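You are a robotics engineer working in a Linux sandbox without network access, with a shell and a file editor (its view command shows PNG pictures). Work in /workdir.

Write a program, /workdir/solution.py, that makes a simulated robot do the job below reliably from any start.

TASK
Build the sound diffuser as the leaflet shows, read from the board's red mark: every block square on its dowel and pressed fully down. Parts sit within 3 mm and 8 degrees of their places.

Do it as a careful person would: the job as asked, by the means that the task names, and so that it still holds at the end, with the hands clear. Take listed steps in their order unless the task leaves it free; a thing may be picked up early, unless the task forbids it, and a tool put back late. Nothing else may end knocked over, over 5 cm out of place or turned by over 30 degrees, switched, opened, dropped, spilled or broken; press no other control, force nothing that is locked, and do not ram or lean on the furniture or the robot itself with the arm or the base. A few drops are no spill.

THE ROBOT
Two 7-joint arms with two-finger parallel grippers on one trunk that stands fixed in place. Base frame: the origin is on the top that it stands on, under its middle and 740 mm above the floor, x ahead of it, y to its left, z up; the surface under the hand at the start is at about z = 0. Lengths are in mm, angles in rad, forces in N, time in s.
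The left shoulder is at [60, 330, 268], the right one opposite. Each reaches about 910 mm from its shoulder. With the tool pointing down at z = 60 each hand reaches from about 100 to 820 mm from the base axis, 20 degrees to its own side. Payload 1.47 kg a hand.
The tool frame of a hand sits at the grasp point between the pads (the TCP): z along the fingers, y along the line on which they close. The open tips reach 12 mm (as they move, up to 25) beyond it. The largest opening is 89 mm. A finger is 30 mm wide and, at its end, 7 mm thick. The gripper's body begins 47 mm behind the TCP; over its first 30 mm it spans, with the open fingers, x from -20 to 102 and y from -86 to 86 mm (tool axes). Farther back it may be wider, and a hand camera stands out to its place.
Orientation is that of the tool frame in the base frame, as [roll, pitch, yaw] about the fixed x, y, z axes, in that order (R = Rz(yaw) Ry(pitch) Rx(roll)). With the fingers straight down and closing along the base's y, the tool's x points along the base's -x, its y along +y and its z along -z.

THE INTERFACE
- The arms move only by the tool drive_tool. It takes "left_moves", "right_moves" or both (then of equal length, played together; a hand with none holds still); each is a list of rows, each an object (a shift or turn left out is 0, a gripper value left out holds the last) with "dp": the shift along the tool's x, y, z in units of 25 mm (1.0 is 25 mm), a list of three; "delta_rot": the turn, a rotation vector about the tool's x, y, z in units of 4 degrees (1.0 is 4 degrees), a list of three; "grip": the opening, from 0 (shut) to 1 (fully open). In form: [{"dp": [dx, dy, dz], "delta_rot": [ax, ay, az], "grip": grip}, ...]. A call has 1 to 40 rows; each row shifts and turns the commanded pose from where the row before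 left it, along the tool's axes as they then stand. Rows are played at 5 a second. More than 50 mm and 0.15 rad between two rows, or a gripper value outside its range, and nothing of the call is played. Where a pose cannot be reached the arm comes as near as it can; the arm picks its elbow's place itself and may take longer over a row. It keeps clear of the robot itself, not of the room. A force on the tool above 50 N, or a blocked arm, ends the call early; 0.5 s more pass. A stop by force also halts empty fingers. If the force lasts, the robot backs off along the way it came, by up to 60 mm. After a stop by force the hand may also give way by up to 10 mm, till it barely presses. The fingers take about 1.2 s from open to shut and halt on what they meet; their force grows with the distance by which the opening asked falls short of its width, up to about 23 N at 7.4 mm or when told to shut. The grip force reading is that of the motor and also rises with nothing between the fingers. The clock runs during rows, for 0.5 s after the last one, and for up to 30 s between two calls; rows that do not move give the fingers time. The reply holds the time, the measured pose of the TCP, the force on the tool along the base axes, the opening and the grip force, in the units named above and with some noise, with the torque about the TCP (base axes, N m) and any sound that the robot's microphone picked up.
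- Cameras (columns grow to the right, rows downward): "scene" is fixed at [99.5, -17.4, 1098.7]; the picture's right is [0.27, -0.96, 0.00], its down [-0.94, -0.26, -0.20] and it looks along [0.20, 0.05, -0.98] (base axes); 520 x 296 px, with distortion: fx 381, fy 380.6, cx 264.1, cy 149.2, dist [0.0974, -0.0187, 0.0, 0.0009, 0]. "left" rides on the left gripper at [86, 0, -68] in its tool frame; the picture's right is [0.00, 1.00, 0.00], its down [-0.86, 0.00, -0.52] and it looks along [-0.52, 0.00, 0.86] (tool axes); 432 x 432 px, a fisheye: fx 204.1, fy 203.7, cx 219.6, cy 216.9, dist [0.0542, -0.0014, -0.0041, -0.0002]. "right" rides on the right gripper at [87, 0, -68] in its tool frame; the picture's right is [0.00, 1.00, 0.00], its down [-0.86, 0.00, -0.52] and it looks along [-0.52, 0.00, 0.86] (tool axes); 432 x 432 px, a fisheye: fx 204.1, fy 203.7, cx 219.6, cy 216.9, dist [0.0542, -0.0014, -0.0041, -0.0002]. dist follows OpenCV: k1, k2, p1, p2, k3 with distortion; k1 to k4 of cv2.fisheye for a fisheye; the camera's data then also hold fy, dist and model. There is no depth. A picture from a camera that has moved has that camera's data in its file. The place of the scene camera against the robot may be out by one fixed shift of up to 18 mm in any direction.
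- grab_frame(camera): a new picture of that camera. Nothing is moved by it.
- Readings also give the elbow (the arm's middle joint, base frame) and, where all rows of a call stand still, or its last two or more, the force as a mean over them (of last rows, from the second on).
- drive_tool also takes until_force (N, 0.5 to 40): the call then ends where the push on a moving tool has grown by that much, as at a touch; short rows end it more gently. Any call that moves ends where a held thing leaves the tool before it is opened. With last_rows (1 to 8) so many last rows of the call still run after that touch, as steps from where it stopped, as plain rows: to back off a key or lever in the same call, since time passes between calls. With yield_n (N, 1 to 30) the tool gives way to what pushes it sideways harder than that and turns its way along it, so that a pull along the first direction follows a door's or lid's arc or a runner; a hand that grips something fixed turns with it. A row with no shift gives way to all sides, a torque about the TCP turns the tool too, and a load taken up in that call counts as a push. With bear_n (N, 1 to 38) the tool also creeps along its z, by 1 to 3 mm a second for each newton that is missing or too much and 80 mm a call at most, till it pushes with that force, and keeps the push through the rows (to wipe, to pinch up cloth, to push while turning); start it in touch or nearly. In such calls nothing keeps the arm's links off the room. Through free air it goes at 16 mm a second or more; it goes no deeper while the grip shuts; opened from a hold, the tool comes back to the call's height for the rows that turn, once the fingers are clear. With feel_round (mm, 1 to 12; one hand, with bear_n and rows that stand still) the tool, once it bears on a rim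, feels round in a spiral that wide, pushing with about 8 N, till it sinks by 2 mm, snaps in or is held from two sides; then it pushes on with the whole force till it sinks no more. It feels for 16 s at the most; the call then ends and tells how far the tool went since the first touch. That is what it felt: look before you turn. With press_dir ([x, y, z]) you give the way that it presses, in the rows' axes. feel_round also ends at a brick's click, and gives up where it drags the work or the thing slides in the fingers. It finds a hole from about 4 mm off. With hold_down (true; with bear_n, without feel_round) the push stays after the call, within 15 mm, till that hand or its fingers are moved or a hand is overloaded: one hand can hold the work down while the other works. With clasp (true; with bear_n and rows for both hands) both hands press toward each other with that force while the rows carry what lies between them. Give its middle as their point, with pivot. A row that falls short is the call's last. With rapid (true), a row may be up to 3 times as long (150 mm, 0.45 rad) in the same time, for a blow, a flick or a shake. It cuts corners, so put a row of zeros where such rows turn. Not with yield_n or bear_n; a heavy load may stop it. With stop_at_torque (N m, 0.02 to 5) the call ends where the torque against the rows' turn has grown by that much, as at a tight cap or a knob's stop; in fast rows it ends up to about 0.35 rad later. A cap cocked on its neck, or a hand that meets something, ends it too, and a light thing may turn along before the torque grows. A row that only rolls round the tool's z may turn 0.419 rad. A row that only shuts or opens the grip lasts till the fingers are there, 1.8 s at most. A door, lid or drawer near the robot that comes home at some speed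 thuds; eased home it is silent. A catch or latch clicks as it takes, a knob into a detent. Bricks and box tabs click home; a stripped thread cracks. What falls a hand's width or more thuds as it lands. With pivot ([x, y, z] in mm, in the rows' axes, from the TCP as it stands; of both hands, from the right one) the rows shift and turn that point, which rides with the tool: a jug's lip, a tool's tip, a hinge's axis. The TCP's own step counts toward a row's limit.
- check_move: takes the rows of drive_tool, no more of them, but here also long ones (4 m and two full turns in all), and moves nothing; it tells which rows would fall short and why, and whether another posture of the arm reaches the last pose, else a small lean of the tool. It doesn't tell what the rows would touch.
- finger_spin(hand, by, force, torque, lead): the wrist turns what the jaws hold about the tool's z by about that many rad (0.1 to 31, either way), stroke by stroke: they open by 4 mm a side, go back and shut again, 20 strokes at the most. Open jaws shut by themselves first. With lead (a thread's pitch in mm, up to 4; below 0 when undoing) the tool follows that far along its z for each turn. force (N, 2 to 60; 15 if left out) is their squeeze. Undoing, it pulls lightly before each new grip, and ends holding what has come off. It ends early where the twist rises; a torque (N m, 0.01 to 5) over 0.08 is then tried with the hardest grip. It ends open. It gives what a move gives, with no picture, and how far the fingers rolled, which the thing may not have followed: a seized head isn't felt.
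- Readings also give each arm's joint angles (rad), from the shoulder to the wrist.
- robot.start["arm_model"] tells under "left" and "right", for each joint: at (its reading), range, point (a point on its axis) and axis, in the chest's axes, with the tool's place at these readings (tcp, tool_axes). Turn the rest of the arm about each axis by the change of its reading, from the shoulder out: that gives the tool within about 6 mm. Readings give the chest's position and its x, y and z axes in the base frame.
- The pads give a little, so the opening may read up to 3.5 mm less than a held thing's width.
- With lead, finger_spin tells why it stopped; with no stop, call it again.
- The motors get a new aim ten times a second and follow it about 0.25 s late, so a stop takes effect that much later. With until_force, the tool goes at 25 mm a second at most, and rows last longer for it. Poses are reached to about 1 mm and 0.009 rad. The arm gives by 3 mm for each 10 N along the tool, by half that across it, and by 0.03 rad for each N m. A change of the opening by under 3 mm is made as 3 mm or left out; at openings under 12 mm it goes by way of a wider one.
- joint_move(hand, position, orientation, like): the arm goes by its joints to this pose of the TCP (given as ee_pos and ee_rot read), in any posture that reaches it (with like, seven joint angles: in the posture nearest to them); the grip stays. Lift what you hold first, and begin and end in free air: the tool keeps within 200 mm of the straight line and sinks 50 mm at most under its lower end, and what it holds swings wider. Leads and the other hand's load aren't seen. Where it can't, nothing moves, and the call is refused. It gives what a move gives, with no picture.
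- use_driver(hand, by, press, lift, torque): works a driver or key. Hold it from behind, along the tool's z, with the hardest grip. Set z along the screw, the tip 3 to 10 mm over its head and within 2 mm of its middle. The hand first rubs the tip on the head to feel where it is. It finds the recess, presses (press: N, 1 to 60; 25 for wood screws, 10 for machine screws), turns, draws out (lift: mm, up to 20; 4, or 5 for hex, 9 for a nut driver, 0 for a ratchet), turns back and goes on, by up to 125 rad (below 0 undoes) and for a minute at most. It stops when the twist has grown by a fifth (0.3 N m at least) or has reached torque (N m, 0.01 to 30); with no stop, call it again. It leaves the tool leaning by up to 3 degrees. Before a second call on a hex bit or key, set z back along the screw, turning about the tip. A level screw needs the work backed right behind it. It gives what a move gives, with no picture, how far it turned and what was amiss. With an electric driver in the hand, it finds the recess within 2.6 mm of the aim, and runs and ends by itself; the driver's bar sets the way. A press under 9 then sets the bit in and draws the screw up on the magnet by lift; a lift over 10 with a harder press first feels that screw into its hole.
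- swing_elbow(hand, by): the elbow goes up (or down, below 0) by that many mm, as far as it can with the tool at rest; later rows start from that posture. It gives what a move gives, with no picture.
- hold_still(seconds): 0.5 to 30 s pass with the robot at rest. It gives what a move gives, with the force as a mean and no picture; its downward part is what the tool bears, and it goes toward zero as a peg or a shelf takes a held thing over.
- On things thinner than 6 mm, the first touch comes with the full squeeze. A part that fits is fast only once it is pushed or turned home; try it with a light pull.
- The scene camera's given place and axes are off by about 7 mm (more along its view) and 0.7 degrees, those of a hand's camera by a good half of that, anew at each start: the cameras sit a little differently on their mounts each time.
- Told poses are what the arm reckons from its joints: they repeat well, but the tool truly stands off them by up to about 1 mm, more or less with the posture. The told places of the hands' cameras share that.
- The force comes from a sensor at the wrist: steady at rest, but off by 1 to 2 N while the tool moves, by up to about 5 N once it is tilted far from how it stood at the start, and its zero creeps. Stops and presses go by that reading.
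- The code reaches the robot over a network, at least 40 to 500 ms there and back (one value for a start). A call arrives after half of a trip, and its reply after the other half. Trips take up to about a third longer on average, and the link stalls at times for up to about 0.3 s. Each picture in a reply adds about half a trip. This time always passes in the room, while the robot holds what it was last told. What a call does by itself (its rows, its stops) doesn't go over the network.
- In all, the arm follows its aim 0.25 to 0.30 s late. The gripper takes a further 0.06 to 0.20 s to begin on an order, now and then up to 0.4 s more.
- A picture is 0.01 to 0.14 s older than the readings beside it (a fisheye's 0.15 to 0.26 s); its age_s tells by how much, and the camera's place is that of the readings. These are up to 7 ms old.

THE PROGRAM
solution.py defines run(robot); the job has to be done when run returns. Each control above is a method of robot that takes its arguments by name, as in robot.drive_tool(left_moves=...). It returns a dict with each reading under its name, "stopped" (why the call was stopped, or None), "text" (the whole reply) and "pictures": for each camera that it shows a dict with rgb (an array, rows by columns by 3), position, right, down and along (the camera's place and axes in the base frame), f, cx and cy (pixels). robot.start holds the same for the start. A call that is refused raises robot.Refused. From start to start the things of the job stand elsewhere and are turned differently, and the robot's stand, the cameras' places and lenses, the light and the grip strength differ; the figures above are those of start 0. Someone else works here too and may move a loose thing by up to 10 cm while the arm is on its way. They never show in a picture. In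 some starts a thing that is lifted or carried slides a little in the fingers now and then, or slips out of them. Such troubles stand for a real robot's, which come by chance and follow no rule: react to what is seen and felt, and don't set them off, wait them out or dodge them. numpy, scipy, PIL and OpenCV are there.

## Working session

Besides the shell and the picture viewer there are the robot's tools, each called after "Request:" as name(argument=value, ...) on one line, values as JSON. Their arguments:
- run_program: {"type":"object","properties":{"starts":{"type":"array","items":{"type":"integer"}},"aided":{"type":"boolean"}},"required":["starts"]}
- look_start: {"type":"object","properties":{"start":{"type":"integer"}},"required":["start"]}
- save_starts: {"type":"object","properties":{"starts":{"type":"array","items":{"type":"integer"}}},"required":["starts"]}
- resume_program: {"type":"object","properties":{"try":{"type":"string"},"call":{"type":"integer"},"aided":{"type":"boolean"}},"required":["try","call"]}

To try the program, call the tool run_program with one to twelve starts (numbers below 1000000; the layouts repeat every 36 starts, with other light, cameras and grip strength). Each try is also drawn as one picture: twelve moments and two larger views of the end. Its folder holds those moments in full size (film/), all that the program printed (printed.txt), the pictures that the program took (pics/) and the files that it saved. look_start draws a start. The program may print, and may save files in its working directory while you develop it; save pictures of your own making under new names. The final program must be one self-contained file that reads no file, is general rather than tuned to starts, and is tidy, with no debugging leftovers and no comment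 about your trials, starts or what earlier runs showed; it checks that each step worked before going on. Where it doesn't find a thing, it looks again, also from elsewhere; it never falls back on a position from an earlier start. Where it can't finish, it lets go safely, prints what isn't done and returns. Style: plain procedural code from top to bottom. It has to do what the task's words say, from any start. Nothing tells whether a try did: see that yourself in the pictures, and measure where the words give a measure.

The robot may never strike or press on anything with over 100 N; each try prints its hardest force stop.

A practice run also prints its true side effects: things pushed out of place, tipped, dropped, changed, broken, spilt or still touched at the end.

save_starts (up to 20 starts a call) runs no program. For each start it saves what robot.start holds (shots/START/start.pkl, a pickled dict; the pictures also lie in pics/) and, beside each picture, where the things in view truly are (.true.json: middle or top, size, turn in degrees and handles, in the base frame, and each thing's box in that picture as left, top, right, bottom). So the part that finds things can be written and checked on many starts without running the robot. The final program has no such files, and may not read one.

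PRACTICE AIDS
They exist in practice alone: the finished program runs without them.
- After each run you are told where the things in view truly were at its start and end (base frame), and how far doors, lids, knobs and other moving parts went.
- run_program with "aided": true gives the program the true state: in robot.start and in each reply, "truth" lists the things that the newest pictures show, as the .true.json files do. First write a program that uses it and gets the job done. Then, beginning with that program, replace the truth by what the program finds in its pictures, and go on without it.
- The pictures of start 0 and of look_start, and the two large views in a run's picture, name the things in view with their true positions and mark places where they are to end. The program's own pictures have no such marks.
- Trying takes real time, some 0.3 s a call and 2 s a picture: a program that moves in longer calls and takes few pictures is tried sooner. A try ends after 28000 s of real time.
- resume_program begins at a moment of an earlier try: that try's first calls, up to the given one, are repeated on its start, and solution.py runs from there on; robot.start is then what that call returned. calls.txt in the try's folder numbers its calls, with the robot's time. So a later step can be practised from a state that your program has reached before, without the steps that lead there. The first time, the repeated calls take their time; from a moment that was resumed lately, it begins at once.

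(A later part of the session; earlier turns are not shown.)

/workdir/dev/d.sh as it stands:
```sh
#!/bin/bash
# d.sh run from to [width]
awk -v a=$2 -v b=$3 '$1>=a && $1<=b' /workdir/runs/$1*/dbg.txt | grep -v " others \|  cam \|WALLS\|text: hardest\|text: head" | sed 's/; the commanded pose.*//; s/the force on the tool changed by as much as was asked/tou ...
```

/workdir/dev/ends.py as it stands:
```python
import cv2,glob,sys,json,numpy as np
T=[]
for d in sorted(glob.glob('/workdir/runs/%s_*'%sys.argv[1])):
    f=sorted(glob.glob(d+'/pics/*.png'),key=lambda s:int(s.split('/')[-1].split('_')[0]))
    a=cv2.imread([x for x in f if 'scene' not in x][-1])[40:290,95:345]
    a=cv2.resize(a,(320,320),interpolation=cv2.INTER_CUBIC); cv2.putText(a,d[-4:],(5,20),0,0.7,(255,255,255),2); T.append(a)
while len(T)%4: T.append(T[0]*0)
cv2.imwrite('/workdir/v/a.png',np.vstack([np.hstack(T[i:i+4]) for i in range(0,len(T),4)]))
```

View /workdir/v/a.png

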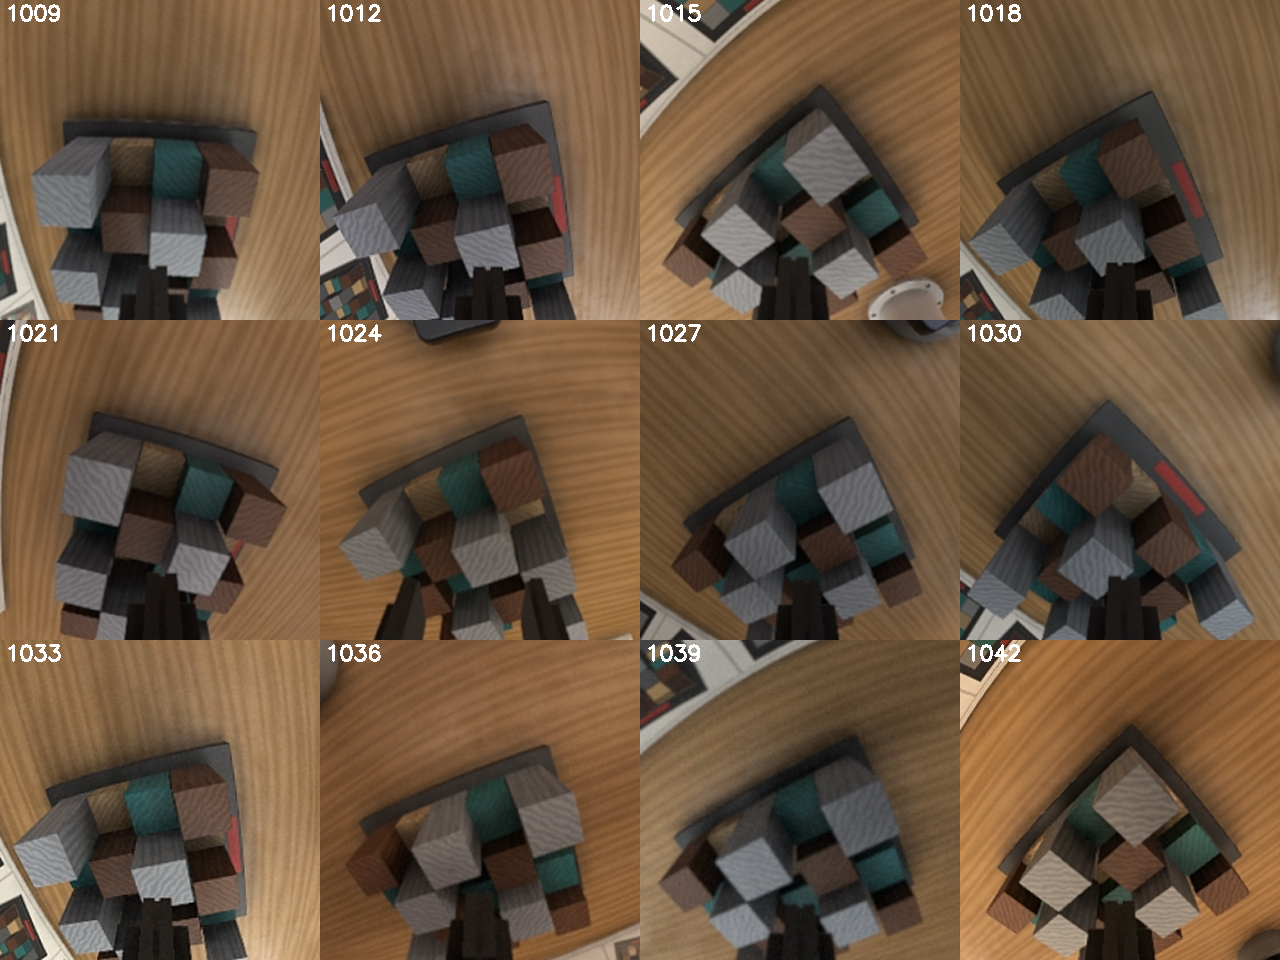

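View /workdir/runs/026_start1027/film.png

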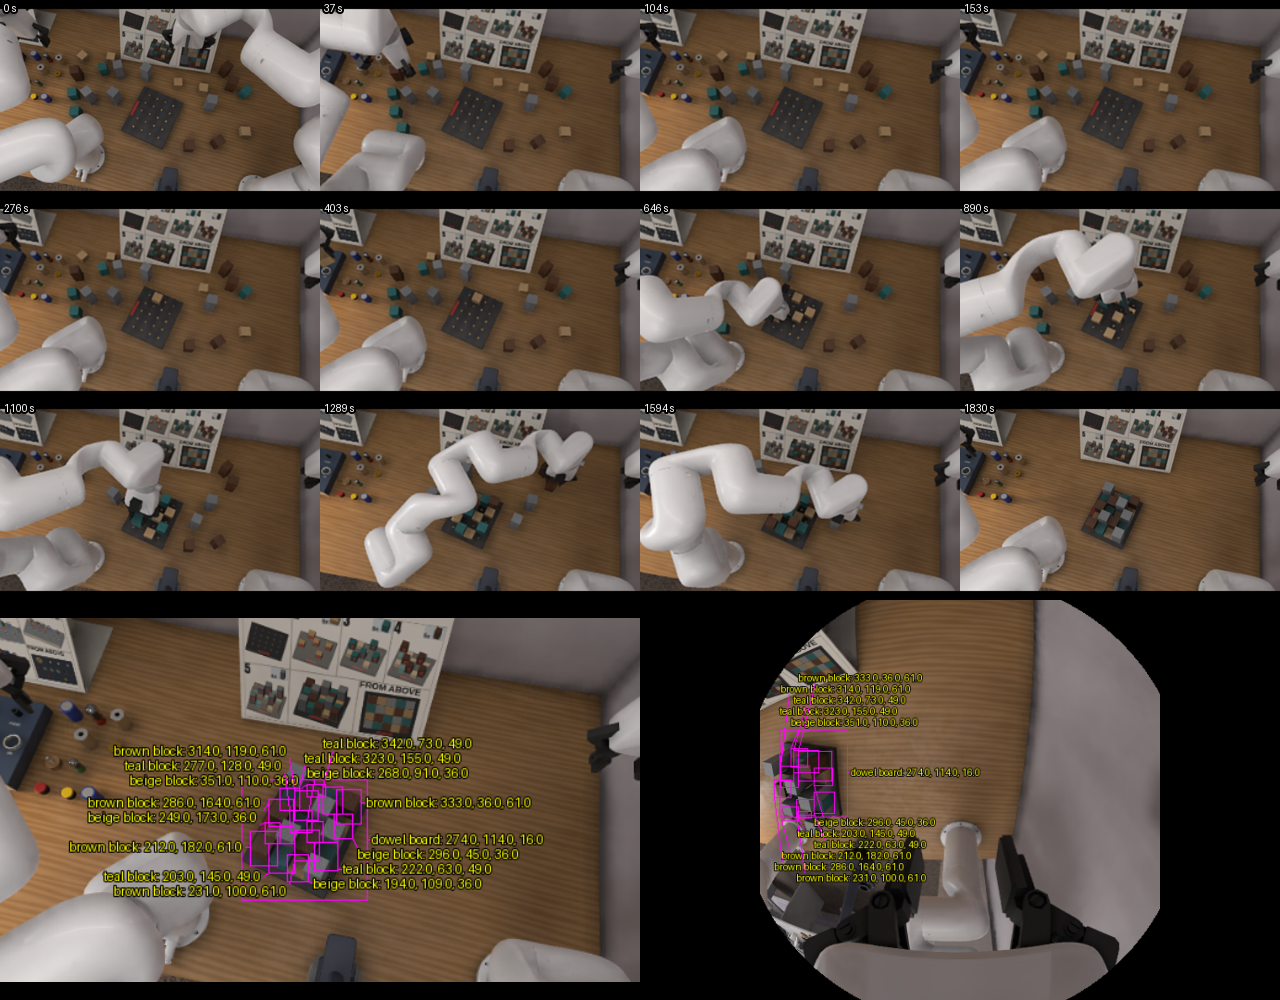

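Request:
run_program(starts=[1010,1013,1016,1019,1022,1025,1028,1031,1034,1037,1040,1043])

```text
start 1010: the program ran to its end; ended at 1042 s after 607 calls; force stops 0; side effects: none; picture: runs/027_start1010/film.png
truly, at the start (base frame, mm): dowel board middle [343.0, -140.0, 16.0], turned -90.0 degrees; beige block middle [410.0, -300.0, 15.0], turned 13.0 degrees; beige block middle [484.0, -141.0, 15.0], turned 148.0 degrees; beige block middle [389.0, 253.0, 15.0], turned 101.0 degrees; beige block middle [196.0, -246.0, 15.0], turned 75.0 degrees; beige block middle [162.0, -103.0, 15.0], turned -154.0 degrees; teal block middle [393.0, 136.0, 28.0], turned -132.0 degrees; teal block middle [199.0, -449.0, 28.0], turned 118.0 degrees; teal block middle [194.0, -39.0, 28.0], turned 175.0 degrees; teal block middle [270.0, 54.0, 28.0], turned -116.0 degrees; teal block middle [275.0, 172.0, 28.0], turned 67.0 degrees; brown block middle [364.0, -409.0, 40.0], turned 167.0 degrees; brown block middle [161.0, 232.0, 40.0], turned 162.0 degrees; brown block middle [335.0, -317.0, 40.0], turned 141.0 degrees; brown block middle [119.0, -232.0, 40.0], turned -128.0 degrees; brown block middle [260.0, -425.0, 40.0], turned -5.0 degrees
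truly, at the end (base frame, mm): dowel board middle [341.0, -139.0, 16.0], turned -90.0 degrees; beige block middle [365.0, -139.0, 36.0], turned 0.0 degrees; beige block middle [366.0, -215.0, 36.0], turned 90.0 degrees; beige block middle [403.0, -101.0, 36.0], turned 91.0 degrees; beige block middle [289.0, -177.0, 36.0], turned 90.0 degrees; beige block middle [326.0, -63.0, 36.0], turned -180.0 degrees; teal block middle [403.0, -177.0, 49.0], turned -180.0 degrees; teal block middle [328.0, -215.0, 49.0], turned 90.0 degrees; teal block middle [289.0, -101.0, 49.0], turned -179.0 degrees; teal block middle [327.0, -139.0, 49.0], turned -179.0 degrees; teal block middle [364.0, -63.0, 49.0], turned 1.0 degrees; brown block middle [327.0, -101.0, 61.0], turned -180.0 degrees; brown block middle [289.0, -139.0, 61.0], turned -180.0 degrees; brown block middle [402.0, -63.0, 61.0], turned -179.0 degrees; brown block middle [290.0, -215.0, 61.0], turned 180.0 degrees; brown block middle [365.0, -177.0, 61.0], turned 1.0 degrees
The diffuser is built: each block is pressed home on its dowel.

start 1013: the program ran to its end; ended at 1740 s after 913 calls; force stops 0; side effects: none; picture: runs/027_start1013/film.png
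truly, at the start (base frame, mm): dowel board middle [343.0, -340.0, 16.0], turned -90.0 degrees; beige block middle [123.0, -255.0, 15.0], turned -168.0 degrees; beige block middle [390.0, -763.0, 15.0], turned -127.0 degrees; beige block middle [434.0, 2.0, 15.0], turned -127.0 degrees; beige block middle [432.0, -546.0, 15.0], turned 158.0 degrees; beige block middle [280.0, -638.0, 15.0], turned 2.0 degrees; teal block middle [355.0, -119.0, 28.0], turned -118.0 degrees; teal block middle [178.0, -524.0, 28.0], turned 62.0 degrees; teal block middle [158.0, -435.0, 28.0], turned -141.0 degrees; teal block middle [259.0, -142.0, 28.0], turned 170.0 degrees; teal block middle [487.0, -461.0, 28.0], turned 139.0 degrees; brown block middle [50.0, -616.0, 40.0], turned 162.0 degrees; brown block middle [153.0, -92.0, 40.0], turned 31.0 degrees; brown block middle [93.0, -537.0, 40.0], turned -146.0 degrees; brown block middle [315.0, -526.0, 40.0], turned 91.0 degrees; brown block middle [280.0, -766.0, 40.0], turned 39.0 degrees
truly, at the end (base frame, mm): dowel board middle [342.0, -341.0, 16.0], turned -90.0 degrees; beige block middle [367.0, -417.0, 36.0], turned 90.0 degrees; beige block middle [366.0, -341.0, 36.0], turned -91.0 degrees; beige block middle [404.0, -303.0, 36.0], turned 180.0 degrees; beige block middle [328.0, -265.0, 36.0], turned -180.0 degrees; beige block middle [290.0, -379.0, 36.0], turned 90.0 degrees; teal block middle [290.0, -303.0, 49.0], turned -180.0 degrees; teal block middle [404.0, -379.0, 49.0], turned 90.0 degrees; teal block middle [329.0, -417.0, 49.0], turned -90.0 degrees; teal block middle [328.0, -341.0, 49.0], turned 90.0 degrees; teal block middle [366.0, -265.0, 49.0], turned -180.0 degrees; brown block middle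 [366.0, -379.0, 61.0], turned -180.0 degrees; brown block middle [404.0, -265.0, 61.0], turned 1.0 degrees; brown block middle [291.0, -417.0, 61.0], turned -90.0 degrees; brown block middle [328.0, -303.0, 61.0], turned 90.0 degrees; brown block middle [290.0, -341.0, 61.0], turned 90.0 degrees
Setback: the beige block didn't reach the table
Setback: the beige block didn't reach the table
Setback: the beige block didn't reach the table
Setback: the beige block didn't reach the table
The diffuser is built: each block is pressed home on its dowel.

start 1016: the program ran to its end; ended at 1137 s after 592 calls; force stops 0; side effects: none; picture: runs/027_start1016/film.png
truly, at the start (base frame, mm): dowel board middle [332.0, -330.0, 16.0], turned -97.0 degrees; beige block middle [148.0, -433.0, 15.0], turned 61.0 degrees; beige block middle [455.0, -617.0, 15.0], turned -46.0 degrees; beige block middle [417.0, 27.0, 15.0], turned -117.0 degrees; beige block middle [248.0, -624.0, 15.0], turned 114.0 degrees; beige block middle [65.0, -561.0, 15.0], turned 88.0 degrees; teal block middle [348.0, 18.0, 28.0], turned -68.0 degrees; teal block middle [381.0, -519.0, 28.0], turned 52.0 degrees; teal block middle [172.0, -15.0, 28.0], turned -92.0 degrees; teal block middle [242.0, -30.0, 28.0], turned 28.0 degrees; teal block middle [468.0, -108.0, 28.0], turned 4.0 degrees; brown block middle [197.0, -547.0, 40.0], turned -68.0 degrees; brown block middle [520.0, 10.0, 40.0], turned -44.0 degrees; brown block middle [484.0, -287.0, 40.0], turned 148.0 degrees; brown block middle [474.0, -536.0, 40.0], turned 173.0 degrees; brown block middle [373.0, -648.0, 40.0], turned -166.0 degrees
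truly, at the end (base frame, mm): dowel board middle [332.0, -330.0, 16.0], turned -97.0 degrees; beige block middle [276.0, -362.0, 36.0], turned 84.0 degrees; beige block middle [327.0, -253.0, 36.0], turned -6.0 degrees; beige block middle [356.0, -333.0, 36.0], turned 174.0 degrees; beige block middle [347.0, -409.0, 36.0], turned 83.0 degrees; teal block middle [319.0, -329.0, 49.0], turned -96.0 degrees; teal block middle [285.0, -287.0, 49.0], turned 83.0 degrees; teal block middle [310.0, -404.0, 49.0], turned 173.0 degrees; teal block middle [390.0, -375.0, 49.0], turned -97.0 degrees; teal block middle [365.0, -258.0, 49.0], turned -7.0 degrees; brown block middle [352.0, -371.0, 61.0], turned -6.0 degrees; brown block middle [272.0, -400.0, 61.0], turned -97.0 degrees; brown block middle [403.0, -262.0, 61.0], turned 173.0 degrees; brown block middle [323.0, -291.0, 61.0], turned 174.0 degrees; brown block middle [281.0, -324.0, 61.0], turned -96.0 degrees; grey block middle [385.0, -413.0, 74.0], turned -7.0 degrees
The diffuser is built: each block is pressed home on its dowel.

start 1019: the program ran to its end; ended at 1175 s after 612 calls; force stops 0; side effects: none; picture: runs/027_start1019/film.png
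truly, at the start (base frame, mm): dowel board middle [324.0, 54.0, 16.0], turned -90.0 degrees; beige block middle [425.0, 260.0, 15.0], turned 32.0 degrees; beige block middle [467.0, -265.0, 15.0], turned 129.0 degrees; beige block middle [332.0, 262.0, 15.0], turned -14.0 degrees; beige block middle [216.0, -213.0, 15.0], turned 80.0 degrees; beige block middle [407.0, -133.0, 15.0], turned -126.0 degrees; teal block middle [86.0, 417.0, 28.0], turned 165.0 degrees; teal block middle [258.0, -382.0, 28.0], turned 102.0 degrees; teal block middle [263.0, 238.0, 28.0], turned 117.0 degrees; teal block middle [350.0, 325.0, 28.0], turned -126.0 degrees; teal block middle [213.0, 435.0, 28.0], turned 68.0 degrees; brown block middle [203.0, -105.0, 40.0], turned 169.0 degrees; brown block middle [51.0, 206.0, 40.0], turned -173.0 degrees; brown block middle [140.0, -47.0, 40.0], turned 131.0 degrees; brown block middle [378.0, -322.0, 40.0], turned 138.0 degrees; brown block middle [279.0, -129.0, 40.0], turned -11.0 degrees
truly, at the end (base frame, mm): dowel board middle [324.0, 54.0, 16.0], turned -90.0 degrees; beige block middle [386.0, 92.0, 36.0], turned 0.0 degrees; beige block middle [348.0, 54.0, 36.0], turned -180.0 degrees; beige block middle [348.0, -22.0, 36.0], turned 0.0 degrees; beige block middle [309.0, 130.0, 36.0], turned 90.0 degrees; beige block middle [272.0, 16.0, 36.0], turned -89.0 degrees; teal block middle [310.0, -22.0, 49.0], turned 91.0 degrees; teal block middle [272.0, 92.0, 49.0], turned 90.0 degrees; teal block middle [347.0, 130.0, 49.0], turned 90.0 degrees; teal block middle [310.0, 54.0, 49.0], turned -180.0 degrees; teal block middle [386.0, 16.0, 49.0], turned 0.0 degrees; brown block middle [310.0, 92.0, 61.0], turned -179.0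 degrees; brown block middle [272.0, -22.0, 61.0], turned 180.0 degrees; brown block middle [272.0, 54.0, 61.0], turned -180.0 degrees; brown block middle [348.0, 16.0, 61.0], turned -180.0 degrees; brown block middle [385.0, 130.0, 61.0], turned 1.0 degrees
The diffuser is built: each block is pressed home on its dowel.

start 1022: the program ran to its end; ended at 1106 s after 665 calls; force stops 0; side effects: none; picture: runs/027_start1022/film.png
truly, at the start (base frame, mm): dowel board middle [196.0, 59.0, 16.0], turned -164.0 degrees; beige block middle [392.0, 108.0, 15.0], turned -61.0 degrees; beige block middle [379.0, -289.0, 15.0], turned -29.0 degrees; beige block middle [526.0, 321.0, 15.0], turned -179.0 degrees; beige block middle [231.0, -365.0, 15.0], turned 73.0 degrees; beige block middle [390.0, 34.0, 15.0], turned -79.0 degrees; teal block middle [144.0, 242.0, 28.0], turned 90.0 degrees; teal block middle [476.0, -24.0, 28.0], turned -174.0 degrees; teal block middle [298.0, 243.0, 28.0], turned -44.0 degrees; teal block middle [458.0, 220.0, 28.0], turned -142.0 degrees; teal block middle [280.0, 366.0, 28.0], turned 89.0 degrees; brown block middle [388.0, -143.0, 40.0], turned -60.0 degrees; brown block middle [376.0, 250.0, 40.0], turned 113.0 degrees; brown block middle [463.0, -89.0, 40.0], turned -27.0 degrees; brown block middle [314.0, -149.0, 40.0], turned -37.0 degrees; brown block middle [404.0, -27.0, 40.0], turned -90.0 degrees
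truly, at the end (base frame, mm): dowel board middle [196.0, 59.0, 16.0], turned -164.0 degrees; beige block middle [265.0, 94.0, 36.0], turned -74.0 degrees; beige block middle [250.0, 10.0, 36.0], turned 16.0 degrees; beige block middle [129.0, 15.0, 36.0], turned -164.0 degrees; beige block middle [145.0, 99.0, 36.0], turned 16.0 degrees; beige block middle [202.0, 36.0, 36.0], turned -74.0 degrees; teal block middle [119.0, 52.0, 49.0], turned -163.0 degrees; teal block middle [176.0, -11.0, 49.0], turned -164.0 degrees; teal block middle [276.0, 57.0, 49.0], turned -74.0 degrees; teal block middle [218.0, 120.0, 49.0], turned -164.0 degrees; teal block middle [192.0, 73.0, 49.0], turned 16.0 degrees; brown block middle [108.0, 88.0, 61.0], turned 15.0 degrees; brown block middle [229.0, 83.0, 61.0], turned 106.0 degrees; brown block middle [166.0, 26.0, 61.0], turned 16.0 degrees; brown block middle [182.0, 109.0, 61.0], turned 16.0 degrees; brown block middle [286.0, 21.0, 61.0], turned -74.0 degrees
Setback: the left hand stopped on its way up
The diffuser is built: each block is pressed home on its dowel.

start 1025: the program ran to its end; ended at 1407 s after 723 calls; force stops 0; side effects: none; picture: runs/027_start1025/film.png
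truly, at the start (base frame, mm): dowel board middle [345.0, -10.0, 16.0], turned -90.0 degrees; beige block middle [320.0, 172.0, 15.0], turned 99.0 degrees; beige block middle [485.0, -196.0, 15.0], turned -100.0 degrees; beige block middle [470.0, 205.0, 15.0], turned 21.0 degrees; beige block middle [474.0, -333.0, 15.0], turned 95.0 degrees; beige block middle [259.0, -226.0, 15.0], turned -31.0 degrees; teal block middle [179.0, -25.0, 28.0], turned -66.0 degrees; teal block middle [291.0, -324.0, 28.0], turned -83.0 degrees; teal block middle [542.0, 199.0, 28.0], turned 138.0 degrees; teal block middle [199.0, 126.0, 28.0], turned 105.0 degrees; teal block middle [308.0, 351.0, 28.0], turned -3.0 degrees; brown block middle [493.0, -12.0, 40.0], turned -83.0 degrees; brown block middle [379.0, 260.0, 40.0], turned 135.0 degrees; brown block middle [392.0, -286.0, 40.0], turned -99.0 degrees; brown block middle [155.0, -105.0, 40.0], turned 12.0 degrees; brown block middle [376.0, -458.0, 40.0], turned -15.0 degrees
truly, at the end (base frame, mm): dowel board middle [345.0, -10.0, 16.0], turned -90.0 degrees; beige block middle [331.0, 66.0, 36.0], turned 90.0 degrees; beige block middle [370.0, -86.0, 36.0], turned -90.0 degrees; beige block middle [294.0, -48.0, 36.0], turned 0.0 degrees; teal block middle [369.0, 66.0, 49.0], turned 0.0 degrees; teal block middle [332.0, -86.0, 49.0], turned -90.0 degrees; teal block middle [293.0, 28.0, 49.0], turned 91.0 degrees; brown block middle [293.0, -10.0, 61.0], turned -90.0 degrees; brown block middle [407.0, 67.0, 61.0], turned 90.0 degrees; brown block middle [331.0, 28.0, 61.0], turned -90.0 degrees; brown block middle [370.0, -48.0, 61.0], turned 0.0 degrees; brown block middle [294.0, -86.0, 61.0], turned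 91.0 degrees; grey block middle [407.0, -9.0, 74.0], turned 1.0 degrees; grey block middle [369.0, 28.0, 74.0], turned -179.0 degrees; grey block middle [332.0, -48.0, 74.0], turned 1.0 degrees; grey block middle [408.0, -85.0, 74.0], turned 90.0 degrees
Setback: the beige block isn't where it was
Setback: there is no free way for the beige block
The diffuser is built: each block is pressed home on its dowel.

start 1028: the program ran to its end; ended at 1034 s after 652 calls; force stops 0; side effects: none; picture: runs/027_start1028/film.png
truly, at the start (base frame, mm): dowel board middle [251.0, -189.0, 16.0], turned -1.0 degrees; beige block middle [441.0, -64.0, 15.0], turned 157.0 degrees; beige block middle [310.0, -443.0, 15.0], turned 135.0 degrees; beige block middle [159.0, 19.0, 15.0], turned -20.0 degrees; beige block middle [464.0, -340.0, 15.0], turned -91.0 degrees; beige block middle [460.0, -605.0, 15.0], turned -104.0 degrees; teal block middle [524.0, 36.0, 28.0], turned -123.0 degrees; teal block middle [382.0, -403.0, 28.0], turned -176.0 degrees; teal block middle [194.0, 128.0, 28.0], turned 42.0 degrees; teal block middle [311.0, 116.0, 28.0], turned -29.0 degrees; teal block middle [98.0, -146.0, 28.0], turned -127.0 degrees; brown block middle [410.0, -241.0, 40.0], turned -169.0 degrees; brown block middle [475.0, -282.0, 40.0], turned -167.0 degrees; brown block middle [177.0, -402.0, 40.0], turned -124.0 degrees; brown block middle [249.0, -488.0, 40.0], turned 87.0 degrees; brown block middle [135.0, -563.0, 40.0], turned -6.0 degrees
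truly, at the end (base frame, mm): dowel board middle [251.0, -189.0, 16.0], turned -1.0 degrees; beige block middle [251.0, -165.0, 36.0], turned 179.0 degrees; beige block middle [327.0, -166.0, 36.0], turned 179.0 degrees; beige block middle [214.0, -126.0, 36.0], turned -1.0 degrees; beige block middle [174.0, -201.0, 36.0], turned -1.0 degrees; beige block middle [288.0, -241.0, 36.0], turned -91.0 degrees; teal block middle [326.0, -204.0, 49.0], turned 179.0 degrees; teal block middle [250.0, -203.0, 49.0], turned -91.0 degrees; teal block middle [290.0, -127.0, 49.0], turned -1.0 degrees; teal block middle [175.0, -163.0, 49.0], turned -91.0 degrees; teal block middle [212.0, -240.0, 49.0], turned 89.0 degrees; brown block middle [176.0, -125.0, 61.0], turned -91.0 degrees; brown block middle [250.0, -241.0, 61.0], turned 179.0 degrees; brown block middle [212.0, -202.0, 61.0], turned -91.0 degrees; brown block middle [289.0, -165.0, 61.0], turned 89.0 degrees; brown block middle [326.0, -242.0, 61.0], turned -2.0 degrees
Setback: the teal block isn't where it was
The diffuser is built: each block is pressed home on its dowel.

start 1031: the program ran to its end; ended at 1300 s after 640 calls; force stops 0; side effects: none; picture: runs/027_start1031/film.png
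truly, at the start (base frame, mm): dowel board middle [343.0, -40.0, 16.0], turned -90.0 degrees; beige block middle [483.0, 290.0, 15.0], turned 150.0 degrees; beige block middle [181.0, -209.0, 15.0], turned 147.0 degrees; beige block middle [365.0, 223.0, 15.0], turned 88.0 degrees; beige block middle [239.0, -375.0, 15.0], turned 17.0 degrees; beige block middle [299.0, -218.0, 15.0], turned 47.0 degrees; teal block middle [454.0, 149.0, 28.0], turned 64.0 degrees; teal block middle [162.0, -305.0, 28.0], turned -175.0 degrees; teal block middle [476.0, 73.0, 28.0], turned -175.0 degrees; teal block middle [125.0, 139.0, 28.0], turned 173.0 degrees; teal block middle [180.0, 62.0, 28.0], turned -16.0 degrees; brown block middle [404.0, -233.0, 40.0], turned -113.0 degrees; brown block middle [317.0, 125.0, 40.0], turned 13.0 degrees; brown block middle [194.0, -95.0, 40.0], turned 170.0 degrees; brown block middle [468.0, -238.0, 40.0], turned 8.0 degrees; brown block middle [343.0, -333.0, 40.0], turned -144.0 degrees
truly, at the end (base frame, mm): dowel board middle [343.0, -41.0, 16.0], turned -90.0 degrees; beige block middle [367.0, -117.0, 36.0], turned 90.0 degrees; beige block middle [291.0, -79.0, 36.0], turned 0.0 degrees; beige block middle [329.0, 35.0, 36.0], turned 90.0 degrees; teal block middle [405.0, -79.0, 49.0], turned 180.0 degrees; teal block middle [367.0, 35.0, 49.0], turned 180.0 degrees; teal block middle [329.0, -117.0, 49.0], turned 180.0 degrees; teal block middle [291.0, -3.0, 49.0], turned 0.0 degrees; brown block middle [291.0, -41.0, 61.0], turned -90.0 degrees; brown block middle [329.0, -3.0, 61.0], turned 0.0 degrees; brown block middle [405.0, 35.0, 61.0], turned -180.0 degrees; brown block middle [367.0, -79.0, 61.0], turned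 0.0 degrees; brown block middle [291.0, -117.0, 61.0], turned -90.0 degrees; grey block middle [405.0, -41.0, 74.0], turned 0.0 degrees; grey block middle [405.0, -117.0, 74.0], turned 180.0 degrees; grey block middle [367.0, -3.0, 74.0], turned 0.0 degrees
Setback: the beige block isn't where it was
The diffuser is built: each block is pressed home on its dowel.

start 1034: the program ran to its end; ended at 1108 s after 585 calls; force stops 0; side effects: none; picture: runs/027_start1034/film.png
truly, at the start (base frame, mm): dowel board middle [343.0, -40.0, 16.0], turned -90.0 degrees; beige block middle [479.0, -68.0, 15.0], turned 121.0 degrees; beige block middle [404.0, -318.0, 15.0], turned -115.0 degrees; beige block middle [499.0, 112.0, 15.0], turned -21.0 degrees; beige block middle [154.0, 31.0, 15.0], turned -46.0 degrees; beige block middle [234.0, -386.0, 15.0], turned 176.0 degrees; teal block middle [581.0, 221.0, 28.0], turned -108.0 degrees; teal block middle [234.0, -284.0, 28.0], turned 85.0 degrees; teal block middle [435.0, 210.0, 28.0], turned 90.0 degrees; teal block middle [288.0, 164.0, 28.0], turned -28.0 degrees; teal block middle [323.0, 334.0, 28.0], turned -142.0 degrees; brown block middle [490.0, -272.0, 40.0], turned 105.0 degrees; brown block middle [403.0, 323.0, 40.0], turned 34.0 degrees; brown block middle [123.0, -92.0, 40.0], turned -155.0 degrees; brown block middle [139.0, -226.0, 40.0], turned 151.0 degrees; brown block middle [317.0, -344.0, 40.0], turned -64.0 degrees
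truly, at the end (base frame, mm): dowel board middle [343.0, -40.0, 16.0], turned -90.0 degrees; beige block middle [367.0, -40.0, 36.0], turned 91.0 degrees; beige block middle [329.0, 36.0, 36.0], turned -90.0 degrees; beige block middle [367.0, -116.0, 36.0], turned 1.0 degrees; beige block middle [291.0, -78.0, 36.0], turned -89.0 degrees; beige block middle [405.0, -2.0, 36.0], turned -180.0 degrees; teal block middle [329.0, -116.0, 49.0], turned 180.0 degrees; teal block middle [405.0, -78.0, 49.0], turned 90.0 degrees; teal block middle [291.0, -2.0, 49.0], turned 90.0 degrees; teal block middle [367.0, 36.0, 49.0], turned 0.0 degrees; teal block middle [329.0, -40.0, 49.0], turned 180.0 degrees; brown block middle [291.0, -40.0, 61.0], turned -180.0 degrees; brown block middle [405.0, 36.0, 61.0], turned 0.0 degrees; brown block middle [329.0, -2.0, 61.0], turned -90.0 degrees; brown block middle [291.0, -116.0, 61.0], turned 180.0 degrees; brown block middle [367.0, -78.0, 61.0], turned 0.0 degrees
The diffuser is built: each block is pressed home on its dowel.

start 1037: the program ran to its end; ended at 1148 s after 619 calls; force stops 0; side effects: none; picture: runs/027_start1037/film.png
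truly, at the start (base frame, mm): dowel board middle [320.0, -123.0, 16.0], turned -89.0 degrees; beige block middle [623.0, 144.0, 15.0], turned -46.0 degrees; beige block middle [493.0, -145.0, 15.0], turned 19.0 degrees; beige block middle [98.0, 89.0, 15.0], turned -169.0 degrees; beige block middle [179.0, -326.0, 15.0], turned 11.0 degrees; beige block middle [345.0, -386.0, 15.0], turned 104.0 degrees; teal block middle [261.0, 65.0, 28.0], turned -82.0 degrees; teal block middle [226.0, -579.0, 28.0], turned 33.0 degrees; teal block middle [141.0, 243.0, 28.0], turned 93.0 degrees; teal block middle [402.0, 259.0, 28.0], turned 5.0 degrees; teal block middle [109.0, -121.0, 28.0], turned -109.0 degrees; brown block middle [286.0, -462.0, 40.0], turned 5.0 degrees; brown block middle [491.0, -316.0, 40.0], turned 9.0 degrees; brown block middle [488.0, -398.0, 40.0], turned -1.0 degrees; brown block middle [171.0, -480.0, 40.0], turned -55.0 degrees; brown block middle [424.0, -293.0, 40.0], turned 24.0 degrees
truly, at the end (base frame, mm): dowel board middle [319.0, -123.0, 16.0], turned -89.0 degrees; beige block middle [343.0, -122.0, 36.0], turned 0.0 degrees; beige block middle [268.0, -161.0, 36.0], turned 1.0 degrees; beige block middle [344.0, -198.0, 36.0], turned 90.0 degrees; teal block middle [342.0, -46.0, 49.0], turned -89.0 degrees; teal block middle [267.0, -85.0, 49.0], turned -179.0 degrees; teal block middle [382.0, -160.0, 49.0], turned 90.0 degrees; teal block middle [305.0, -123.0, 49.0], turned -90.0 degrees; teal block middle [306.0, -199.0, 49.0], turned 91.0 degrees; brown block middle [268.0, -199.0, 61.0], turned 1.0 degrees; brown block middle [305.0, -85.0, 61.0], turned 91.0 degrees; brown block middle [344.0, -160.0, 61.0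], turned 1.0 degrees; brown block middle [267.0, -123.0, 61.0], turned 1.0 degrees; brown block middle [380.0, -46.0, 61.0], turned 90.0 degrees; grey block middle [343.0, -84.0, 74.0], turned -179.0 degrees; grey block middle [381.0, -122.0, 74.0], turned 91.0 degrees
The diffuser is built: each block is pressed home on its dowel.

start 1040: the program ran to its end; ended at 1503 s after 753 calls; force stops 0; side effects: none; picture: runs/027_start1040/film.png
truly, at the start (base frame, mm): dowel board middle [343.0, 60.0, 16.0], turned -90.0 degrees; beige block middle [254.0, 250.0, 15.0], turned 65.0 degrees; beige block middle [306.0, -110.0, 15.0], turned -57.0 degrees; beige block middle [424.0, 464.0, 15.0], turned -104.0 degrees; beige block middle [244.0, -215.0, 15.0], turned 140.0 degrees; beige block middle [377.0, -110.0, 15.0], turned 172.0 degrees; teal block middle [150.0, 232.0, 28.0], turned 155.0 degrees; teal block middle [320.0, -352.0, 28.0], turned 135.0 degrees; teal block middle [179.0, 153.0, 28.0], turned 156.0 degrees; teal block middle [470.0, 320.0, 28.0], turned -170.0 degrees; teal block middle [181.0, -13.0, 28.0], turned 110.0 degrees; brown block middle [450.0, -263.0, 40.0], turned 67.0 degrees; brown block middle [247.0, 433.0, 40.0], turned -58.0 degrees; brown block middle [491.0, 53.0, 40.0], turned -115.0 degrees; brown block middle [439.0, -106.0, 40.0], turned 79.0 degrees; brown block middle [565.0, -218.0, 40.0], turned -163.0 degrees
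truly, at the end (base frame, mm): dowel board middle [343.0, 60.0, 16.0], turned -90.0 degrees; beige block middle [291.0, 23.0, 36.0], turned 90.0 degrees; beige block middle [367.0, -16.0, 36.0], turned -90.0 degrees; teal block middle [329.0, -16.0, 49.0], turned 90.0 degrees; teal block middle [329.0, 60.0, 49.0], turned -180.0 degrees; teal block middle [405.0, 22.0, 49.0], turned 180.0 degrees; teal block middle [291.0, 99.0, 49.0], turned 90.0 degrees; brown block middle [291.0, -15.0, 61.0], turned -90.0 degrees; brown block middle [367.0, 22.0, 61.0], turned 180.0 degrees; brown block middle [405.0, 136.0, 61.0], turned -90.0 degrees; brown block middle [329.0, 98.0, 61.0], turned 90.0 degrees; brown block middle [291.0, 61.0, 61.0], turned -90.0 degrees; grey block middle [367.0, 98.0, 74.0], turned 180.0 degrees; grey block middle [405.0, 60.0, 74.0], turned -91.0 degrees; grey block middle [329.0, 22.0, 74.0], turned 0.0 degrees; grey block middle [405.0, -16.0, 74.0], turned -90.0 degrees
Setback: the right hand stopped on its way up
Setback: the right arm stopped on its way: stopped (right hand): the held thing left the tool; the commanded pose is now the measured one
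The diffuser is built: each block is pressed home on its dowel.

start 1043: the program ran to its end; ended at 1461 s after 829 calls; force stops 0; side effects: none; picture: runs/027_start1043/film.png
truly, at the start (base frame, mm): dowel board middle [340.0, -65.0, 16.0], turned -91.0 degrees; beige block middle [135.0, 78.0, 15.0], turned -174.0 degrees; beige block middle [478.0, -190.0, 15.0], turned -12.0 degrees; beige block middle [142.0, -4.0, 15.0], turned -133.0 degrees; beige block middle [382.0, -473.0, 15.0], turned 85.0 degrees; beige block middle [480.0, -95.0, 15.0], turned -1.0 degrees; teal block middle [628.0, 227.0, 28.0], turned -109.0 degrees; teal block middle [499.0, -290.0, 28.0], turned -70.0 degrees; teal block middle [264.0, 95.0, 28.0], turned -177.0 degrees; teal block middle [440.0, 279.0, 28.0], turned 180.0 degrees; teal block middle [301.0, 222.0, 28.0], turned 47.0 degrees; brown block middle [156.0, -95.0, 40.0], turned -13.0 degrees; brown block middle [171.0, 212.0, 40.0], turned -101.0 degrees; brown block middle [397.0, -363.0, 40.0], turned 151.0 degrees; brown block middle [478.0, -28.0, 40.0], turned 117.0 degrees; brown block middle [260.0, -286.0, 40.0], turned -95.0 degrees
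truly, at the end (base frame, mm): dowel board middle [340.0, -65.0, 16.0], turned -91.0 degrees; beige block middle [403.0, -28.0, 36.0], turned 179.0 degrees; beige block middle [287.0, -102.0, 36.0], turned -1.0 degrees; beige block middle [327.0, 12.0, 36.0], turned -91.0 degrees; beige block middle [364.0, -65.0, 36.0], turned 179.0 degrees; beige block middle [363.0, -141.0, 36.0], turned 179.0 degrees; teal block middle [325.0, -140.0, 49.0], turned 179.0 degrees; teal block middle [289.0, -26.0, 49.0], turned -1.0 degrees; teal block middle [401.0, -104.0, 49.0], turned 89.0 degrees; teal block middle [326.0, -64.0, 49.0], turned 179.0 degrees; teal block middle [365.0, 11.0, 49.0], turned -1.0 degrees; brown block middle [403.0, 10.0, 61.0], turned -1.0 degrees; brown block middle [287.0, -140.0, 61.0], turned 179.0 degrees; brown block middle [363.0, -103.0, 61.0], turned 180.0 degrees; brown block middle [327.0, -26.0, 61.0], turned 89.0 degrees; brown block middle [288.0, -64.0, 61.0], turned -91.0 degrees
Setback: the left hand stopped on its way up
Setback: the right hand stopped on its way up
Setback: the teal block isn't where it was
The diffuser is built: each block is pressed home on its dowel.
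```

```bash
cd /workdir && python3 dev/ends.py 027; dev/d.sh 025_start1035 140 330 200 | grep -v "travel\|refit" | head -90
```

```text
140 p31 225s move right [375.00 -114.90 84.64] err [-1.20 -0.90 -4.84] [-0.32 0.39 0.05] F (-0.10 -0.20 -0.30) False
141 p31 226s move right [375.00 -114.90 84.64] err [-0.80 -0.30 -0.64] [0.00 -0.00 -0.00] F (0.00 -0.20 -0.50) False
143 p32 227s board d [-0.21 -0.29 0.09] 0.04 0.95 true block None board [-0.07 1.08 4.12]
143 p32 227s SEATED beige snaps 0 [-0.12 -0.05 1.10] -0.03 (0.94 54) true [1.69 -0.06 0.38]
145 p32 233s   text: heard: snap | stopped in row 17 (right hand): touch
145 p32 233s move right [366.71 -119.72 52.74] err [7.79 5.12 23.06] [0.49 -0.48 0.12] F (-0.80 -1.40 2.40) True
145 p32 233s PRESSED 36 1 [-1.13 -0.97 -0.94]
146 p32 235s move right [374.50 -114.60 172.58] err [0.10 1.10 -0.88] [-0.37 0.37 0.11] F (0.20 -0.60 -0.10) False
146 p32 235s PLAN beige [163.97 -327.07 15.00] right 35.00 [30.19 0.00 19.49] cost 13.78 to None [305.00 -365.00 15.00]
149 p32 241s   text: every row is in reach
152 p33 247s move right [183.40 -304.89 69.49] err [-0.30 -0.51 0.31] [-0.06 -0.05 -0.03] F (0.10 0.20 -0.60) False
155 p34 250s move right [182.50 -306.71 34.49] err [0.40 1.01 -0.19] [-0.18 0.07 -0.03] F (0.20 0.30 -0.40) False
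156 p34 251s closed 37.10 (0.00 0.40 0.10)
157 p34 253s   text: stopped in row 6 (right hand): touch
157 p34 253s move right [182.80 -305.70 41.40] err [-0.50 -0.50 -1.90] [0.04 -0.04 0.11] F (-0.10 0.30 -0.80) True
157 p34 253s PULL 1.90 0.40
158 p34 256s move right [182.30 -306.20 184.37] err [0.50 0.40 -0.47] [-0.09 0.16 -0.33] F (-0.20 0.10 -0.80) False
161 p35 259s grip d [7.46 0.30 4.88] [0.00 12.49 0.01] (0.53 30) 30
162 p35 266s   text: stopped in row 11 (right hand): touch
162 p35 266s move right [338.04 -362.23 32.01] err [-0.14 0.43 12.69] [-0.14 -0.11 -0.12] F (-0.20 0.00 -0.60) True
162 p35 266s PRINT Setback: the beige block didn't reach the table
165 p35 272s move right [338.10 -361.90 186.12] err [1.20 0.20 0.78] [0.06 0.23 0.09] F (-0.60 0.30 -0.20) False
202 p45 316s MARKS [0.56 0.18 0.14 0.09]
202 p45 316s STOCK 10 board [345.01 -39.54] -85.48 placed 4 blocks 19 clutter 35560
202 p45 316s     ((teal 214 254 0.63) (teal 244 367 0.58) (teal 443 274 0.56) (teal 397 353 0.53) (teal 183 -151 0.52) (brown 148 2 0.60) (brown 179 -69 0.51) (brown 384 201 0.50) (brown 353 -248 0.49
213 p46 334s grip d [1.14 0.25 1.10] [0.00 5.89 0.00] (0.50 30) 30
214 p46 341s   text: stopped in row 13 (right hand): touch
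214 p46 341s move right [285.92 156.14 49.84] err [0.68 0.16 5.16] [-0.23 0.18 0.09] F (0.00 -0.20 0.50) True
216 p46 345s move right [286.60 156.30 175.50] err [-0.60 -0.10 -0.60] [0.18 -0.05 -0.02] F (-0.10 -0.10 -0.60) False
248 p56 385s MARKS [0.59 0.19 0.08 0.07]
248 p56 385s STOCK 10 board [344.67 -39.12] -85.50 placed 4 blocks 19 clutter 33609
248 p56 385s     ((teal 244 367 0.64) (teal 443 274 0.61) (teal 182 -149 0.59) (teal 214 255 0.53) (teal 397 353 0.43) (brown 353 -248 0.55) (brown 384 201 0.53) (brown 477 -236 0.52) (brown 180 -69 0
270 p62 436s GUESS beige [263.71 163.53 18.55] [-0.95 0.31 -0.03] 0.32
270 p62 436s FALLEN 6 [263.06 163.58 18.68] [0.95 -0.31 0.01] 0.35 0.31 0.01 [0.06 0.58 -0.32]
270 p62 436s FALLEN 6 [263.07 163.57 18.68] [-0.95 0.31 -0.01] 0.34 0.01 0.31 [0.07 0.57 -0.32]
270 p62 436s PLAN beige [263.06 163.58 18.68] left 31.63 [-18.10 0.00 20.58] cost 8.86 to None [305.00 -440.00 15.00]
272 p62 443s   text: every row is in reach
275 p63 449s move left [282.47 157.21 71.92] err [0.53 -0.41 0.48] [0.02 -0.01 -0.19] F (-0.60 -0.20 0.10) False
278 p64 452s move left [282.14 156.90 36.92] err [0.16 0.50 -0.42] [0.06 0.10 0.06] F (-0.50 -0.10 0.10) False
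279 p64 453s closed 36.80 (-0.50 -0.20 0.10)
280 p64 455s move left [282.30 157.40 43.60] err [-0.30 -0.10 0.30] [-0.00 -0.00 0.00] F (-0.60 0.00 -0.20) False
280 p64 455s PULL -0.30 0.30
281 p64 458s move left [282.00 157.30 186.49] err [-0.40 0.20 -0.09] [-0.00 -0.00 0.00] F (-0.40 -0.10 -0.30) False
291 p65 469s grip d [-0.96 0.37 5.31] [-0.00 12.31 0.02] (0.91 32) 30
292 p65 476s   text: stopped in row 12 (left hand): touch
292 p65 476s move left [304.11 -423.89 39.29] err [-0.31 -1.11 4.81] [-0.31 -0.18 -0.08] F (0.00 -0.30 0.70) True
294 p65 480s move left [304.10 -423.70 174.94] err [-0.70 -1.40 -0.54] [0.11 0.01 0.11] F (0.10 0.10 0.20) False
294 p65 480s PLAN beige [305.00 -440.00 15.00] right 0.00 [0.00 0.00 19.27] cost 0.50 to 12 [295.81 -81.08 36.19]
298 p65 487s   text: every row is in reach
301 p66 493s move right [305.95 -440.49 69.27] err [0.05 0.29 -0.17] [0.11 0.10 -0.13] F (0.80 -0.60 -0.40) False
304 p67 496s move right [305.19 -440.04 34.27] err [-0.49 0.04 0.13] [-0.00 0.03 0.17] F (0.40 -0.60 -0.10) False
305 p67 498s closed 37.10 (0.70 -0.30 0.30)
306 p67 500s move right [305.00 -439.70 41.40] err [0.10 -0.30 -0.20] [0.06 0.01 0.00] F (0.40 -0.10 -0.60) False
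306 p67 500s PULL 0.20 0.50
307 p67 502s move right [305.10 -440.00 184.41] err [-0.10 0.00 -0.11] [0.13 -0.11 0.11] F (0.40 -0.50 -0.70) False
310 p68 506s grip d [-0.17 0.49 -0.31] [0.00 6.59 0.00] (0.67 54) 30
310 p68 506s board d [-0.37 -0.15 0.10] -0.03 0.97 true block [3.06 -0.21 0.07] board [-0.62 -0.77 5.21]
311 p68 511s move right [297.38 -80.57 75.27] err [0.02 -0.03 -0.17] [-0.07 -0.17 -0.06] F (0.40 -0.20 -0.70) False
313 p69 512s grip d [-2.67 0.23 -0.90] [0.00 -7.07 -0.02] (0.85 54) 30
313 p69 512s board d [1.16 -1.22 1.23] 0.06 0.87 true block [-0.00 0.70 -0.50] board [0.85 0.52 3.91]
314 p69 514s   text: stopped in row 10 (right hand): touch
314 p69 514s move right [298.89 -81.58 51.73] err [-0.19 0.28 11.97] [-0.19 -0.16 0.12] F (0.60 -0.60 -0.80) True
314 p69 514s INSERT beige 0 off [-0.17 0.30 7.97] [-0.19 -0.16 0.12] (11.00)
315 p69 517s bear 9 [-0.29 0.06 7.30] F (0.10 -0.80 9.40) (0.08 0.08 -0.01)
315 p69 517s INSERT beige 0 off [-0.38 0.21 0.67] [-0.08 -0.04 0.12] (11.00)
317 p69 520s move right [298.60 -81.30 84.88] err [-2.00 -2.10 -4.88] [-0.32 0.38 -0.06] F (-0.10 -0.80 -0.60) False
318 p69 521s move right [298.60 -81.30 84.88] err [0.40 0.60 0.22] [-0.00 0.06 -0.06] F (0.40 -0.20 -0.70) False
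320 p70 522s board d [0.09 -0.06 -0.15] -0.19 0.88 true block None board [0.11 0.41 4.12]
320 p70 522s SEATED beige snaps 0 [0.10 0.19 1.11] 1.07 (0.91 54) true [0.20 -0.24 0.38]
322 p70 528s   text: heard: snap | stopped in row 16 (right hand): touch
322 p70 528s move right [288.50 -90.01 52.74] err [7.40 7.01 23.16] [0.48 -0.08 -0.05] F (-0.10 -1.10 2.00) True
322 p70 528s PRESSED 36 1 [-0.08 -0.79 -0.84]
323 p70 530s move right [295.90 -83.00 172.57] err [0.30 0.80 -0.47] [-0.40 -0.20 0.11] F (0.50 -0.30 -0.90) False
323 p70 530s PLAN teal [443.71 274.65 27.50] left 0.00 [0.00 -0.00 31.77] cost 0.42 to 2 [363.34 37.20 49.88]
326 p70 538s   text: every row is in reach
329 p71 543s move left [443.13 275.14 94.27] err [-0.03 -0.34 0.23] [0.11 -0.04 -0.13] F (-0.30 0.60 0.20) False
```

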